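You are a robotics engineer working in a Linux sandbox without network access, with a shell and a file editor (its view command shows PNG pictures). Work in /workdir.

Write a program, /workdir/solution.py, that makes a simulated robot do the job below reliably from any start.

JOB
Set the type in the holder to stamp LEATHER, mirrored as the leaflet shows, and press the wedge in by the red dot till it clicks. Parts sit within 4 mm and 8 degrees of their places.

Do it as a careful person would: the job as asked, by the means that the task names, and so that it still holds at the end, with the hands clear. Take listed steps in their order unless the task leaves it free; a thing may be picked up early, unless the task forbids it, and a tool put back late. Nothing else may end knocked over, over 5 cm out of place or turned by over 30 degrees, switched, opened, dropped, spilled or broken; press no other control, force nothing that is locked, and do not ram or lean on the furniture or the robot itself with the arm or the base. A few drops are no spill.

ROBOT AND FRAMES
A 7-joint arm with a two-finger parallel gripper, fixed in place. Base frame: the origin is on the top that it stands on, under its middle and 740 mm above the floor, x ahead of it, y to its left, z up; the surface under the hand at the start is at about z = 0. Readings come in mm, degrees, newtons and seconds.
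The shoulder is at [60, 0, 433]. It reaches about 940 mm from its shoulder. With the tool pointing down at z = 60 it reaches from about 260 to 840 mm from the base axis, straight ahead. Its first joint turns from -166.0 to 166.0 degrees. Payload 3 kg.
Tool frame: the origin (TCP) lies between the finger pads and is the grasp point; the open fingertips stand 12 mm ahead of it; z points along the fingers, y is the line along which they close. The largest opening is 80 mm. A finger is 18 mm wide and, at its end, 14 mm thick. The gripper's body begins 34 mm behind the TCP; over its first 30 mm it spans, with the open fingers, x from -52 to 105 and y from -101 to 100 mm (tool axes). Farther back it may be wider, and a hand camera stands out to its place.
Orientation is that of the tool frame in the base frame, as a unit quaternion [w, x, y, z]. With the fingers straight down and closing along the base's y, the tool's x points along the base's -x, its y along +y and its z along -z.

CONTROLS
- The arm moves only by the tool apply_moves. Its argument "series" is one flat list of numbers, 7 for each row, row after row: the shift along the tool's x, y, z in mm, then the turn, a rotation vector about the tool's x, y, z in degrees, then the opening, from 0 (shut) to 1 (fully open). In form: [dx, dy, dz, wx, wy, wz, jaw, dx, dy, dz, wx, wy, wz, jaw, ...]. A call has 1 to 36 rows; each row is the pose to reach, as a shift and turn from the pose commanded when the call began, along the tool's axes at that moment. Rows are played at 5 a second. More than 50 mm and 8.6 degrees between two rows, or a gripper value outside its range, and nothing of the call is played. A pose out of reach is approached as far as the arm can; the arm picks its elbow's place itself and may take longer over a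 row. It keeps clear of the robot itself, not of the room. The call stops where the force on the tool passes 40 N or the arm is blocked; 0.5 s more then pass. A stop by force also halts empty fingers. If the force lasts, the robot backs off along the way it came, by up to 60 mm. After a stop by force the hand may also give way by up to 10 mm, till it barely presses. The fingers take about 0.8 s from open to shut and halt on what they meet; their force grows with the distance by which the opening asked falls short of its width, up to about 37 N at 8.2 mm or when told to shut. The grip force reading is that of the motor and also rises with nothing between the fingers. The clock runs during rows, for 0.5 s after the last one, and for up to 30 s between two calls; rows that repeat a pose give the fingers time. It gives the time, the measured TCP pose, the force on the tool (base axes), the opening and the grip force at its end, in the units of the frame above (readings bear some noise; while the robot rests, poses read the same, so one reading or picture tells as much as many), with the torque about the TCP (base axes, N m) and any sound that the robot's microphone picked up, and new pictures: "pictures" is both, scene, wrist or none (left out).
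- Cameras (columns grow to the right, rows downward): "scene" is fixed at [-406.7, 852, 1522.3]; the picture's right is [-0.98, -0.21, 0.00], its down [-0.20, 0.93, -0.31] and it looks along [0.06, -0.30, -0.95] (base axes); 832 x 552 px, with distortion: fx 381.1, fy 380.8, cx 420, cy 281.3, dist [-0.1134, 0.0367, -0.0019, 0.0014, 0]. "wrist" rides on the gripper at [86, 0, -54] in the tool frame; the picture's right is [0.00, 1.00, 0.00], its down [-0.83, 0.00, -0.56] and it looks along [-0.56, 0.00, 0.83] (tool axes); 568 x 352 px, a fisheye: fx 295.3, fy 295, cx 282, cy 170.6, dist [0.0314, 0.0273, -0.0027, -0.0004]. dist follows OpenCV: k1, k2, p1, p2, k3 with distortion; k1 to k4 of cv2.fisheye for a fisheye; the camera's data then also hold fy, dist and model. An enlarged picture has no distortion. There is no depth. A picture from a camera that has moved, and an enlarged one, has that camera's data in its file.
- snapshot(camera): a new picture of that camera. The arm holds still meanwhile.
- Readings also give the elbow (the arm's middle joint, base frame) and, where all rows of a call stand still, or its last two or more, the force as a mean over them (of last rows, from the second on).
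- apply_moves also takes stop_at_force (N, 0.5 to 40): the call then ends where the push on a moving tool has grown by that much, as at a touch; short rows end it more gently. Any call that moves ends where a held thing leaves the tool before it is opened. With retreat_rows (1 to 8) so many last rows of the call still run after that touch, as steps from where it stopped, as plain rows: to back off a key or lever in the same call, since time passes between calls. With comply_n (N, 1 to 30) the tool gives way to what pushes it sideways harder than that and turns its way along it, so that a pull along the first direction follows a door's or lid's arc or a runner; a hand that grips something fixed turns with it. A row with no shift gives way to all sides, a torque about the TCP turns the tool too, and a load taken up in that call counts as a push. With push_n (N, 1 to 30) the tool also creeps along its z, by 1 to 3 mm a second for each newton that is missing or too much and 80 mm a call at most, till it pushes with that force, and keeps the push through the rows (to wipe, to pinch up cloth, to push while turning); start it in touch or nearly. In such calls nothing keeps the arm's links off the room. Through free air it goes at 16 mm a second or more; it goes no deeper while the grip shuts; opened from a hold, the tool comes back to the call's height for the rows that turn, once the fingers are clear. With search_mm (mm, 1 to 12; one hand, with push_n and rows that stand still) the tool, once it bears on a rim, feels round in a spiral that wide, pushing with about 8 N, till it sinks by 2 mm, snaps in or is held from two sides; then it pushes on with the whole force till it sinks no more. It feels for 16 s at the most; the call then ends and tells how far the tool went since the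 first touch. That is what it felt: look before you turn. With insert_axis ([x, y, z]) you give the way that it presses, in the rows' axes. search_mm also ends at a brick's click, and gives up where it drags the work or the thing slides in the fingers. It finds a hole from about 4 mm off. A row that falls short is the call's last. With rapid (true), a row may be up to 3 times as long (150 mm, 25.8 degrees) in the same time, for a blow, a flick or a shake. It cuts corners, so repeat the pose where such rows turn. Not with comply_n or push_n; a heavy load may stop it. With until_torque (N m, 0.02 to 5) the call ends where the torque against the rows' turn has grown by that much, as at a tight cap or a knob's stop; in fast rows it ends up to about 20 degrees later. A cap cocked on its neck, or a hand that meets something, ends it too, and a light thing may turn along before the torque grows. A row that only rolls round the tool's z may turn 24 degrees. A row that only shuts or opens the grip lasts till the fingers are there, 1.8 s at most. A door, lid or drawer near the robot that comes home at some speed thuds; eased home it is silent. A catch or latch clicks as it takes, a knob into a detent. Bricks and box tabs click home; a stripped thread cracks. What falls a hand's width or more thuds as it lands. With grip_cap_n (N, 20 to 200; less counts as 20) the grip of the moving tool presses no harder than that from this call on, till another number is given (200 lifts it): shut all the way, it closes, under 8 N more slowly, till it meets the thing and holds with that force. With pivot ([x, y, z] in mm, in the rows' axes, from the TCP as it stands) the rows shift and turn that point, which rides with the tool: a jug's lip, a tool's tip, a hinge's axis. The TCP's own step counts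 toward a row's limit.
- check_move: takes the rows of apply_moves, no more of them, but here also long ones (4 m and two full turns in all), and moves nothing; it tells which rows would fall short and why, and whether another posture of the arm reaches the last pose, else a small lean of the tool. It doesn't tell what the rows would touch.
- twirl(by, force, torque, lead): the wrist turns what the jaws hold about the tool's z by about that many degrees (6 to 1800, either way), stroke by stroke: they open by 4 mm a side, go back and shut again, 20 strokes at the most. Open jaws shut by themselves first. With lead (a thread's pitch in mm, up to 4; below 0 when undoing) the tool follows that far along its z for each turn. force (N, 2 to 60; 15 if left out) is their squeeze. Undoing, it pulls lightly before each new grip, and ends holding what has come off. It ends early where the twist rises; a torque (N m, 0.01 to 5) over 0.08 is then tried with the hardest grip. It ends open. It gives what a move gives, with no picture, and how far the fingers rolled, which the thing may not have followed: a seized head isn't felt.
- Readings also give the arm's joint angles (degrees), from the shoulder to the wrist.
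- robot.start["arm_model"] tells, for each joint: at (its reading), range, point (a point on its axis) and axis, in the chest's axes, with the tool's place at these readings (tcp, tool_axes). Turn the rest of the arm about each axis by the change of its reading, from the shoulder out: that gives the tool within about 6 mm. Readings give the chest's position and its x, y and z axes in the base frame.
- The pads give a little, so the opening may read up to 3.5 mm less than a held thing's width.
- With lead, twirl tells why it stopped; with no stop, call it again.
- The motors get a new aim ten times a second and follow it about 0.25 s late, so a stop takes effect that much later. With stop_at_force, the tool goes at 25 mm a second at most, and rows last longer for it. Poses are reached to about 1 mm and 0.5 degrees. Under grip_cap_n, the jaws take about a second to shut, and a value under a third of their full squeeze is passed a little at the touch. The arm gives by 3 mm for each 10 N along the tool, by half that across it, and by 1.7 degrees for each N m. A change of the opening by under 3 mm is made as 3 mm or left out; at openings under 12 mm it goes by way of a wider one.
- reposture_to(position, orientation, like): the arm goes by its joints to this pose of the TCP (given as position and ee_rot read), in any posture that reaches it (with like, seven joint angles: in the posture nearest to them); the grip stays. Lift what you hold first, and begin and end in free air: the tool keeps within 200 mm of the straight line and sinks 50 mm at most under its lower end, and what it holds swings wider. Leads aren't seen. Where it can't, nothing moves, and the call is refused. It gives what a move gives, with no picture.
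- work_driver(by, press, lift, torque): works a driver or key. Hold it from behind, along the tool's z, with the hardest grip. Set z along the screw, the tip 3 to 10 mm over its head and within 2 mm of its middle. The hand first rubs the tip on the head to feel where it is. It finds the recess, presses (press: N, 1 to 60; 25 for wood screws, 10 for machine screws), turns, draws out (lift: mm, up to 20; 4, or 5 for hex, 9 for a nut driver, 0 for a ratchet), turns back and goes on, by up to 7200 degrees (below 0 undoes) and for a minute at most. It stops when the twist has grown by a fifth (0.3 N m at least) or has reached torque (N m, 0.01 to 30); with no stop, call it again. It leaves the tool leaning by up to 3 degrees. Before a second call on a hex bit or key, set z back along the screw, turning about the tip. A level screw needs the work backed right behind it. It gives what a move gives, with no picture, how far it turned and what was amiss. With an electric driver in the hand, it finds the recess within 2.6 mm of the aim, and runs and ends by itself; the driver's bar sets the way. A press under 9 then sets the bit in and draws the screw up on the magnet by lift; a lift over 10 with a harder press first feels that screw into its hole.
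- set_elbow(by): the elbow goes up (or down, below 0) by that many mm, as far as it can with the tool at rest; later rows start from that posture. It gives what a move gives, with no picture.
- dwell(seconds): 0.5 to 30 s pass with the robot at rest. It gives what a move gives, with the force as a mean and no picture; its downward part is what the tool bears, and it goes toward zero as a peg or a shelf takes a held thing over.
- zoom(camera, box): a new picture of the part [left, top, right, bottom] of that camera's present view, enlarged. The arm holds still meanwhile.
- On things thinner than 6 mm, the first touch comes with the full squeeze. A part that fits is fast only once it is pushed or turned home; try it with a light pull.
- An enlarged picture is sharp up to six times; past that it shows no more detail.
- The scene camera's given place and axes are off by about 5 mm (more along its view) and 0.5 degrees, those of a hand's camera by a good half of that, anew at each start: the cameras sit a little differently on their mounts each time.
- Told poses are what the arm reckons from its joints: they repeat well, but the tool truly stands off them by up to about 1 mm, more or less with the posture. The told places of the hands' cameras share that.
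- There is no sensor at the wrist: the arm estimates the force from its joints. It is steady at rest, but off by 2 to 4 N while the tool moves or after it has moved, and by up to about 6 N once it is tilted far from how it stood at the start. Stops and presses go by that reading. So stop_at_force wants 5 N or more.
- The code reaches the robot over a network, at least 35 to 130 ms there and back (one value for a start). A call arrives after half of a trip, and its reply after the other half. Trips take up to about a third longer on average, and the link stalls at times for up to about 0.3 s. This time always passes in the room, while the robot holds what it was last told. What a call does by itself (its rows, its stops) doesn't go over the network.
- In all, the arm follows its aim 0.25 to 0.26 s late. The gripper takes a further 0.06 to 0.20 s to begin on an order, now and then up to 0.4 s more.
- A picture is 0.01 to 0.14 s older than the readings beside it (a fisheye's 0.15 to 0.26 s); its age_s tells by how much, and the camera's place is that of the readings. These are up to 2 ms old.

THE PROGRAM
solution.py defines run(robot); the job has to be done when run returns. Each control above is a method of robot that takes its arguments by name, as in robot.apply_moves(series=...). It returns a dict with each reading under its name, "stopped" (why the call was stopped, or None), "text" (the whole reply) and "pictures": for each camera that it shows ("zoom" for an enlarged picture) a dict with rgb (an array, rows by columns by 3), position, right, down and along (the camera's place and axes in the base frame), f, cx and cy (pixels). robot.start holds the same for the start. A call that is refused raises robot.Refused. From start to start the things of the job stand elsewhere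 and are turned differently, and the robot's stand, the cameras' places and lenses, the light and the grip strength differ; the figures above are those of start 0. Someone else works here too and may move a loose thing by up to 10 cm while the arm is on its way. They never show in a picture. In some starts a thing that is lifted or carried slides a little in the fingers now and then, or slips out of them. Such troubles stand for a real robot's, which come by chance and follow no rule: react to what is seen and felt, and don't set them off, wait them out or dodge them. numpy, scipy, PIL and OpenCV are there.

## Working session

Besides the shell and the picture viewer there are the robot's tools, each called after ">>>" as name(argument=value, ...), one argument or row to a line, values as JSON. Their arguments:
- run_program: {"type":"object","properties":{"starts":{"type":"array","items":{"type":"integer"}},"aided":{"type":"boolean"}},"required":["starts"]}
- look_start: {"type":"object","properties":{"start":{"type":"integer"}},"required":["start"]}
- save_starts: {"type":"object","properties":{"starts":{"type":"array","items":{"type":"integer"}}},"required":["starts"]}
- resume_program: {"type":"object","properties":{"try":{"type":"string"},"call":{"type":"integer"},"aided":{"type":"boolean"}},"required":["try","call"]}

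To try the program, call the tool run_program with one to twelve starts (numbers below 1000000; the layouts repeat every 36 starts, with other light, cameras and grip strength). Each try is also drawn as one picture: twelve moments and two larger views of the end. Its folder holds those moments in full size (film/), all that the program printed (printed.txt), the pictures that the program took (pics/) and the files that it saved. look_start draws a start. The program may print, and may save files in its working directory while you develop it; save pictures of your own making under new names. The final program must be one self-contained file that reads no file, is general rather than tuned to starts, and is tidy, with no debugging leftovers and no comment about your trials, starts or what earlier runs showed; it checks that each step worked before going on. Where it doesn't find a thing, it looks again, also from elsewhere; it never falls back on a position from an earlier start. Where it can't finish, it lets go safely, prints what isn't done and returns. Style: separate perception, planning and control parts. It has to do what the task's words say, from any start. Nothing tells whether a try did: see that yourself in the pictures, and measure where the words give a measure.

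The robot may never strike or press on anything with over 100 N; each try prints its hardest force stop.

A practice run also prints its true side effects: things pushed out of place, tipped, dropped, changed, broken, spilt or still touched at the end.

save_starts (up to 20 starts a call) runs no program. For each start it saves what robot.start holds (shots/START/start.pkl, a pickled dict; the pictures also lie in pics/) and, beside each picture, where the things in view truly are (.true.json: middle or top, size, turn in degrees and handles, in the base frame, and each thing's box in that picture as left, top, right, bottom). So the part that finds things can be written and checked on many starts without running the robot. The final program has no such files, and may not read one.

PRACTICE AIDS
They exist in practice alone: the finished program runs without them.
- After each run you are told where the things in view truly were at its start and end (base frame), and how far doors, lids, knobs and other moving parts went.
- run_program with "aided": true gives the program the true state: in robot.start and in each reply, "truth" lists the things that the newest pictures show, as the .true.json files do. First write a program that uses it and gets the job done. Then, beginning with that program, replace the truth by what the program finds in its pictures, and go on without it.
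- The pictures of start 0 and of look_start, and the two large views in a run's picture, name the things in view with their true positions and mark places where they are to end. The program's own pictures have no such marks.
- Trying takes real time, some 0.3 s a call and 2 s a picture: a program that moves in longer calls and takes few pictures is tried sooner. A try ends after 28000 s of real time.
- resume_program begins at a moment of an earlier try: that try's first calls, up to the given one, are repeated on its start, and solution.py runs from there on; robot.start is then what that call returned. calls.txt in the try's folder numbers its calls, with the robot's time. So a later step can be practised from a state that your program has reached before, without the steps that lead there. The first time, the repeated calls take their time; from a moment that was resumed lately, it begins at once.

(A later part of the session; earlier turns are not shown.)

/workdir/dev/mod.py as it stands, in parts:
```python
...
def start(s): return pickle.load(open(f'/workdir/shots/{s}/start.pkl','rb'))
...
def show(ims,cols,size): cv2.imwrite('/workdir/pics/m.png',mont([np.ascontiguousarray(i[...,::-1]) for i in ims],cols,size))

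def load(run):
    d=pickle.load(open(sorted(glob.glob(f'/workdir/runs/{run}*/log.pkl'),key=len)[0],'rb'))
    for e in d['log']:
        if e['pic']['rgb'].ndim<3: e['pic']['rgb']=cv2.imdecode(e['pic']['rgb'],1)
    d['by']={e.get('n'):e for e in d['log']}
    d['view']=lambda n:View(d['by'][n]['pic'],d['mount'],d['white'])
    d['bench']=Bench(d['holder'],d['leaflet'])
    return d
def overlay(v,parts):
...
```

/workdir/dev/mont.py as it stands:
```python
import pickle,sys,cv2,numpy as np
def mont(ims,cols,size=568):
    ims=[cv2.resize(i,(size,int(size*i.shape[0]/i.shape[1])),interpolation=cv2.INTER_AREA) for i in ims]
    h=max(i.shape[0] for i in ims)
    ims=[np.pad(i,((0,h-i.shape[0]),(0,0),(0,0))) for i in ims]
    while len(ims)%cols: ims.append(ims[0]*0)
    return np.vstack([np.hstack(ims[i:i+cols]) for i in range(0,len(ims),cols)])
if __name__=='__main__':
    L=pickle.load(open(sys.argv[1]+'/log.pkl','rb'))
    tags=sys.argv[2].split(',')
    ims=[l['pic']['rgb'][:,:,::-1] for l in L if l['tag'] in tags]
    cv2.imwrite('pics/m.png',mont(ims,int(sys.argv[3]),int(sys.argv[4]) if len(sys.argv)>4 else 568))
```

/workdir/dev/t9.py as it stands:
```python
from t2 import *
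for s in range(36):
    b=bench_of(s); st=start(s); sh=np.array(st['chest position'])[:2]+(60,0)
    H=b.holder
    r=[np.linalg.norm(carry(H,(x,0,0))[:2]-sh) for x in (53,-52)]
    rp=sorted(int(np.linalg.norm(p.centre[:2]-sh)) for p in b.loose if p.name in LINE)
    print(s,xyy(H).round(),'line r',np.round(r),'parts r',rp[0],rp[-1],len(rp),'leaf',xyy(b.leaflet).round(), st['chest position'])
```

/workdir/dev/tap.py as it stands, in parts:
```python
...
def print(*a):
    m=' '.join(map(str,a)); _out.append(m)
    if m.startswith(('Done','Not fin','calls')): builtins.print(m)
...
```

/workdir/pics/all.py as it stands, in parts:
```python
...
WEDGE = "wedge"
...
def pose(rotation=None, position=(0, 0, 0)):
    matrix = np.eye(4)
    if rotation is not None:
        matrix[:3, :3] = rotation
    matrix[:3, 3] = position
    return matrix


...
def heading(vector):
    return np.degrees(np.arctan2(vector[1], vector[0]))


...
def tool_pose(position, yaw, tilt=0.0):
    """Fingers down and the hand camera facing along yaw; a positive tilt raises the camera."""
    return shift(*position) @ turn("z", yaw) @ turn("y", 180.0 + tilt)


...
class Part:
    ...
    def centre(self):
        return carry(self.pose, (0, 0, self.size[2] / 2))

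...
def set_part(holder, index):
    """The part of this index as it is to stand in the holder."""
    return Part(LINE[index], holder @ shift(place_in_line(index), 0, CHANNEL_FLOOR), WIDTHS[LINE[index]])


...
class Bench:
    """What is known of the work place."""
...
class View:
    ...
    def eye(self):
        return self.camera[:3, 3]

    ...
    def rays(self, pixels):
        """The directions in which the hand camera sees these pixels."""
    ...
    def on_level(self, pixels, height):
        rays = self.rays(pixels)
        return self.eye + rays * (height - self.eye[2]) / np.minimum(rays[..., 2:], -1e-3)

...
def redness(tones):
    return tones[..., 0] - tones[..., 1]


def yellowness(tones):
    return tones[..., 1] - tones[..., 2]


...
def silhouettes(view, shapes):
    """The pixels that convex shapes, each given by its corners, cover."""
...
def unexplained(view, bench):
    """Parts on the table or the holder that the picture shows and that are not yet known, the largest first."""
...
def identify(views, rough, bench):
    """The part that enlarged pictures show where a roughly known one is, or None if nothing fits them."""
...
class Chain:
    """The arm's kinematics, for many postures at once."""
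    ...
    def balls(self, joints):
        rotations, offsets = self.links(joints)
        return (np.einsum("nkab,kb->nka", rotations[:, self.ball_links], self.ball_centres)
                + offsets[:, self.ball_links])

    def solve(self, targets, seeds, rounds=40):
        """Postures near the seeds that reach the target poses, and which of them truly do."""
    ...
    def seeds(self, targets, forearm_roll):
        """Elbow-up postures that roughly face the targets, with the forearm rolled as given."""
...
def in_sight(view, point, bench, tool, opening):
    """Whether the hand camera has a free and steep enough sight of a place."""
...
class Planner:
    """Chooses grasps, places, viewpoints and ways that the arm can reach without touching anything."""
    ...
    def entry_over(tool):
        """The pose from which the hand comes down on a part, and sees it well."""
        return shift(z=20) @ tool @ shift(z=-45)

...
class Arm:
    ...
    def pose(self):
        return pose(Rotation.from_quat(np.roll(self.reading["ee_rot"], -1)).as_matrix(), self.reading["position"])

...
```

View /workdir/pics/m.png

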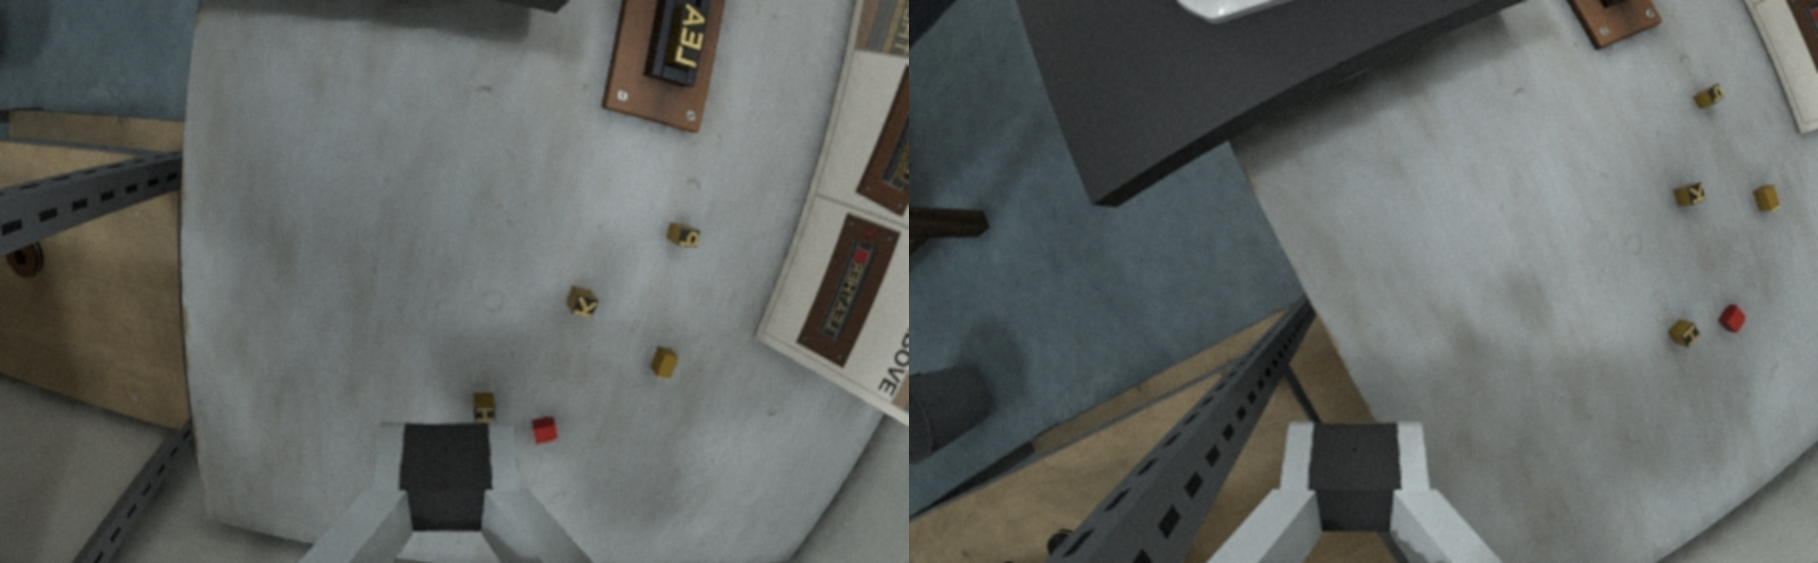

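```bash
cd /workdir; cat > dev/t18.py <<'EOF'
from mod import *
d=load('026_start61'); b=d['bench']; ch=Chain(start(25))
A=[];c=[]
for n,px in ((903,[(5,230),(170,165)]),(932,[(1110-909,520),(1290-909,325)])):
    v=d['view'](n); r=v.rays(np.array(px)/1.6); print([heading(x) for x in r])
    u=r[0][:2]/np.linalg.norm(r[0][:2]); nrm=np.array([-u[1],u[0]]); A.append(nrm); c.append(nrm@v.eye[:2])
print('post',np.linalg.solve(A,c))
v=d['view'](903); print('edge',v.on_level(np.array([(200,10),(183,200),(190,420),(205,518),(300,545),(800,555),(880,440)])/1.6,0))
for yaw in (192,):
    T=tool_pose((310.4,-361.6,22),yaw,55); E=Planner.entry_over(T)
    for roll in (0,70,-70,130,-130):
        q,ok=ch.solve(E[None],ch.seeds(E[None],roll))
        if ok[0]:
            B=ch.balls(q)[0]; print(yaw,E[:3,3],q[0].round()); print(np.c_[B,ch.ball_radii].round().T)
EOF
python3 dev/t18.py; python3 dev/t9.py | cut -c1-160
```

```text
[np.float64(-160.8383373709196), np.float64(-163.45370193779522)]
[np.float64(-159.64166059677285), np.float64(-156.7976197188375)]
post [-1212.82  -658.22]
edge [[-113.24 -143.06    0.  ]
 [-114.39 -298.17   -0.  ]
 [-118.99 -526.39    0.  ]
 [-119.59 -679.92    0.  ]
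 [   0.46 -687.34    0.  ]
 [ 701.88 -668.16    0.  ]
 [ 708.89 -452.89    0.  ]]
192 [ 274.34 -369.26   67.81] [-129.   56.   47.  138.   49.   20.   26.]
[[ -85.  -43. -118.  -39.    5.  -37.  133.  102.   72.  145.  160.  175.  128.   80.  127.  170.]
 [-178. -127. -261. -272. -352. -350. -414. -413. -412. -358. -387. -416. -400. -411. -381. -391.]
 [ 586.  542.  531.  591.  434.  490.  332.  372.  411.  252.  264.  276.  172.  207.  219.  142.]
 [  66.   66.   66.   66.   62.   62.   42.   42.   42.   56.   56.   56.   52.   52.   56.   46.]]
192 [ 274.34 -369.26   67.81] [-86.  39.   9. 134.  83.  50.   9.]
[[  72.   69.   43.  141.  126.  117.  166.  160.  154.  154.  165.  175.  128.   80.  131.  170.]
 [-174. -123. -271. -251. -357. -350. -439. -434. -429. -380. -413. -446. -400. -411. -392. -391.]
 [ 647.  585.  622.  632.  485.  554.  336.  385.  435.  258.  262.  267.  172.  207.  222.  142.]
 [  66.   66.   66.   66.   62.   62.   42.   42.   42.   56.   56.   56.   52.   52.   56.   46.]]
192 [ 274.34 -369.26   67.81] [-85.  39.   8. 134.  84.  50.   9.]
[[  75.   71.   46.  144.  128.  120.  167.  161.  155.  154.  165.  175.  128.   80.  131.  170.]
 [-173. -123. -270. -250. -357. -350. -439. -434. -429. -380. -413. -447. -400. -411. -392. -391.]
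 [ 647.  585.  622.  632.  485.  554.  336.  386.  435.  258.  262.  267.  172.  207.  222.  142.]
 [  66.   66.   66.   66.   62.   62.   42.   42.   42.   56.   56.   56.   52.   52.   56.   46.]]
0 [246.  24. -90.] line r [188. 201.] parts r 244 397 8 leaf [385. 110. -95.] [-0.0, -0.1, 432.8]
1 [438. -91. -45.] line r [435. 346.] parts r 231 774 8 leaf [575.  45. -45.] [-0.1, -0.1, 433.0]
2 [ 420. -204.    0.] line r [461. 369.] parts r 209 607 8 leaf [396. -25.   3.] [-0.0, -0.1, 432.9]
3 [488. 236.  -0.] line r [536. 444.] parts r 367 796 8 leaf [488. 430.  -0.] [0.0, -0.1, 432.9]
4 [464. 252.   0.] line r [522. 433.] parts r 359 681 8 leaf [569. 432. -11.] [-0.1, -0.0, 433.0]
5 [480. 248.   0.] line r [534. 444.] parts r 247 814 8 leaf [435. 376.  -3.] [-0.1, -0.1, 433.2]
6 [ 504. -160.  -45.] line r [520. 425.] parts r 296 723 8 leaf [ 716. -133.  -38.] [0.1, -0.1, 433.0]
7 [ 512. -168.  -45.] line r [531. 435.] parts r 212 784 8 leaf [614.   0. -47.] [0.0, -0.1, 433.1]
8 [ 508. -164.  -45.] line r [526. 430.] parts r 228 764 8 leaf [583.   3. -31.] [0.1, 0.0, 433.2]
9 [ 448. -152.  -45.] line r [466. 370.] parts r 302 820 8 leaf [585. -15. -45.] [-0.1, -0.2, 432.9]
10 [428. 212.   0.] line r [471. 381.] parts r 292 743 8 leaf [465. 350.  10.] [-0.0, -0.1, 433.0]
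11 [ 476. -156.    0.] line r [494. 396.] parts r 221 708 8 leaf [510. -18.  16.] [-0.0, 0.0, 433.0]
12 [ 496. -172.  -45.] line r [518. 421.] parts r 223 832 8 leaf [633. -35. -45.] [-0.0, -0.1, 432.9]
13 [ 260. -380.  -45.] line r [480. 380.] parts r 214 821 8 leaf [ 321. -200.  -50.] [-0.1, 0.1, 433.0]
14 [ 504. -168.  -45.] line r [523. 428.] parts r 189 754 8 leaf [691. -64. -51.] [0.1, -0.0, 433.1]
15 [ 484. -144.    0.] line r [498. 399.] parts r 230 823 8 leaf [484.  50.   0.] [0.1, 0.0, 432.8]
16 [328. 192.   0.] line r [374. 289.] parts r 173 723 8 leaf [315. 365.   6.] [0.1, 0.3, 432.9]
17 [ 512. -164.  -45.] line r [529. 434.] parts r 254 820 8 leaf [660.  -9. -41.] [0.1, 0.1, 432.9]
18 [ 240. -476.  -90.] line r [559. 461.] parts r 230 827 8 leaf [ 434. -476.  -90.] [-0.1, -0.1, 433.0]
19 [ 248. -428.  -90.] line r [516. 420.] parts r 285 795 7 leaf [ 442. -428.  -90.] [0.1, 0.0, 433.0]
20 [ 480. -140.    0.] line r [493. 394.] parts r 228 723 8 leaf [589. -13.   2.] [-0.0, 0.1, 433.3]
21 [ 308. -368.  -45.] line r [496. 393.] parts r 196 732 8 leaf [ 397. -184.  -44.] [-0.1, 0.1, 433.1]
22 [ 500. -168.  -45.] line r [520. 424.] parts r 232 823 8 leaf [637. -31. -45.] [-0.0, 0.1, 432.8]
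23 [444. -96. -45.] line r [442. 352.] parts r 238 763 8 leaf [612. -45. -44.] [0.0, -0.1, 433.1]
24 [ 192. -372.  -90.] line r [445. 346.] parts r 230 728 8 leaf [ 410. -432.  -91.] [-0.0, 0.1, 433.0]
25 [252. -60. -90.] line r [223. 192.] parts r 191 486 8 leaf [446. -60. -90.] [-0.0, -0.1, 432.8]
26 [364. -20. -45.] line r [346. 268.] parts r 142 698 8 leaf [501. 117. -45.] [-0.0, -0.0, 433.0]
27 [152. 476.  90.] line r [537. 434.] parts r 271 718 8 leaf [-51. 516.  87.] [-0.1, 0.0, 432.9]
28 [ 472. -160.    0.] line r [492. 394.] parts r 225 784 8 leaf [472.  34.   0.] [-0.1, 0.2, 433.0]
29 [ 504. -160.  -45.] line r [520. 426.] parts r 222 775 8 leaf [726. -71. -43.] [-0.1, -0.0, 433.0]
30 [ 240. -480.  -90.] line r [563. 464.] parts r 193 760 8 leaf [ 458. -479.  -91.] [0.0, 0.0, 433.0]
31 [476. -44.   0.] line r [471. 367.] parts r 211 834 7 leaf [551. 112.   2.] [0.0, -0.0, 432.8]
32 [164. 468.  90.] line r [531. 429.] parts r 210 820 8 leaf [ 25. 503.  89.] [-0.0, 0.0, 433.0]
33 [ 504. -176.  -45.] line r [527. 430.] parts r 205 785 8 leaf [641. -39. -45.] [0.1, 0.1, 432.9]
34 [492. 244.   0.] line r [543. 452.] parts r 228 817 8 leaf [531. 401.  -2.] [-0.1, -0.0, 432.9]
35 [ 508. -172.  -45.] line r [529. 433.] parts r 206 753 8 leaf [645. -35. -45.] [-0.1, -0.1, 432.9]
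```

```bash
cd /workdir; cat > dev/t19.py <<'EOF'
from mod import *
rows=[]
for run in ('026_start61','026_start39','025_start4','025_start5','026_start4','026_start5'):
    d=load(run); b=d['bench']
    for e in d['log'][::1]:
        if e['cam']!='wrist' or not e['tag'].endswith('scan'): continue
        v=d['view'](e['n']); tr=np.array([t['centre'] for t in e['truth'] if 'centre' in t and 'leaflet' not in t['name']]).reshape(-1,3)
        T=pose(Rotation.from_quat(np.roll(e['rot'],-1)).as_matrix(),e['pos'])
        tones=cv2.GaussianBlur(v.tones,(0,0),0.8); g=yellowness(tones)-redness(tones)
        for p in unexplained(v,b):
            if p.name==WEDGE or not in_sight(v,p.centre,b,T,e['w']): continue
            m=silhouettes(v,[p.corners]); dist=np.linalg.norm(tr-p.centre,axis=1).min() if len(tr) else 999
            rows.append((dist<35,g[m].max(),np.linalg.norm(v.eye-p.centre),run[-2:],e['n'],p.centre.round()))
t=np.array([r[1] for r in rows if r[0]]); print(len(t),np.percentile(t,[0,0.5,1,5,50]))
print([ (round(r[1],2),r[3],r[4]) for r in sorted(rows,key=lambda r:r[1]) if r[0]][:8])
for r in sorted(rows,key=lambda r:-r[1]):
    if not r[0]: print(round(float(r[1]),2),int(r[2]),r[3],r[4],r[5],end=' | ')
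EOF
python3 dev/t19.py | cut -c1-3000
```

```text
665 [0.25 0.3  0.31 0.4  0.62]
[(np.float32(0.25), '61', 76), (np.float32(0.28), '61', 97), (np.float32(0.29), 't5', 63), (np.float32(0.3), '61', 353), (np.float32(0.3), '61', 443), (np.float32(0.31), '61', 267), (np.float32(0.31), 't4', 60), (np.float32(0.32), '61', 147)]
0.7 535 39 693 [654. 295.  10.] | 0.64 536 39 523 [653. 295.  10.] | 0.61 594 39 693 [724. 225.  10.] | 0.61 594 39 523 [723. 225.  10.] | 0.55 506 61 932 [ 294. -255.   10.] | 
```

```bash
cd /workdir; cat > dev/t20.py <<'EOF'
from mod import *
cases=[('026_start61',652,665,3),('026_start61',273,301,1),('026_start61',451,476,2),('026_start39',438,458,5),('026_start39',184,195,2),('026_start61',318,338,1),('026_start39',324,344,4)]
L={r:load(r) for r in {c[0] for c in cases}}
def case(k):
    r,lo,hi,n=cases[k]; d=L[r]; b=Bench(d['holder'],d['leaflet']); b.line=[set_part(b.holder,i) for i in range(n)]
    es=[e for e in d['log'] if lo<e['n']<=hi and e['tag'].endswith('examine')]
    vs=[d['view'](e['n']) for e in es]
    e0=[e for e in d['log'] if lo<e['n']<=hi and e['cam']=='wrist'][0]
    rough=min(unexplained(d['view'](e0['n']),b),key=lambda p:np.linalg.norm(p.centre-b.holder[:3,3])); b.loose=[rough]
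    t=min([t for t in es[0]['truth'] if 'centre' in t and t.get('tilt',0)>5],key=lambda t:np.linalg.norm(t['centre']-rough.centre))
    return vs,rough,b,t
def desc(p): return p and '%s%s %s z%s tilt %.0f'%(p.name[:3],'~'*p.doubtful,p.centre.round(1),p.pose[:3,2].round(2),np.degrees(np.arccos(p.pose[2,2])))
if __name__=='__main__':
    ims=[]
    for k in map(int,sys.argv[1:]):
        vs,rough,b,t=case(k); print(k,t['centre'],t['tilt'],t['foot_top_z'],len(vs))
        for n in sorted({2,3,len(vs)}):
            t0=time.time(); p=identify(vs[:n],rough,b); print('   ',n,desc(p),'%.1fs'%(time.time()-t0))
        ims+=([overlay(v,[p]) for v in vs]+[np.zeros_like(vs[0].rgb)]*6)[:6]
    show(ims,6,280)
EOF
python3 dev/t20.py 0 1 2 3 4
```

```text
0 [244.0, -61.0, 37.0] 57 [24.0, 51.0] 3
    2 unr~ [245.3 -63.   39.5] z[-1.    0.09  0.  ] tilt 90 1.8s
    3 unr [246.1 -62.5  35.5] z[ 0. -0. -1.] tilt 180 3.8s
1 [244.0, -99.0, 35.0] 90 [24.0, 46.0] 6
    2 unr~ [244.  -98.8  32. ] z[0.02 1.   0.  ] tilt 90 1.8s
    3 unr~ [243.9 -98.8  32. ] z[-0.01 -1.    0.  ] tilt 90 3.5s
    6 unr~ [243.9 -98.8  32. ] z[0.04 1.   0.  ] tilt 90 6.9s
2 [243.0, -84.0, 36.0] 90 [24.0, 48.0] 6
    2 unr~ [242.2 -84.4  32. ] z[-0.01 -1.    0.  ] tilt 90 1.8s
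    3 unr~ [242.2 -84.4  32. ] z[-0.01 -1.    0.  ] tilt 90 3.3s
    6 unr~ [243.4 -84.4  32. ] z[-0.13 -0.99  0.  ] tilt 90 6.8s
3 [432.0, 243.0, 36.0] 57 [24.0, 48.0] 6
    2 unr~ [431.  245.7  30.5] z[-1.   -0.01  0.  ] tilt 90 1.7s
    3 unr~ [431.6 242.4  35.5] z[0. 0. 1.] tilt 0 3.1s
    6 unr~ [430.1 243.3  32. ] z[-1.  0.  0.] tilt 90 6.9s
4 [484.0, 246.0, 37.0] 58 [24.0, 51.0] 3
    2 unr~ [482.9 247.1  32. ] z[-1. -0.  0.] tilt 90 1.9s
    3 A [482.9 244.4  40.6] z[-0.04  0.82  0.57] tilt 55 3.8s
```

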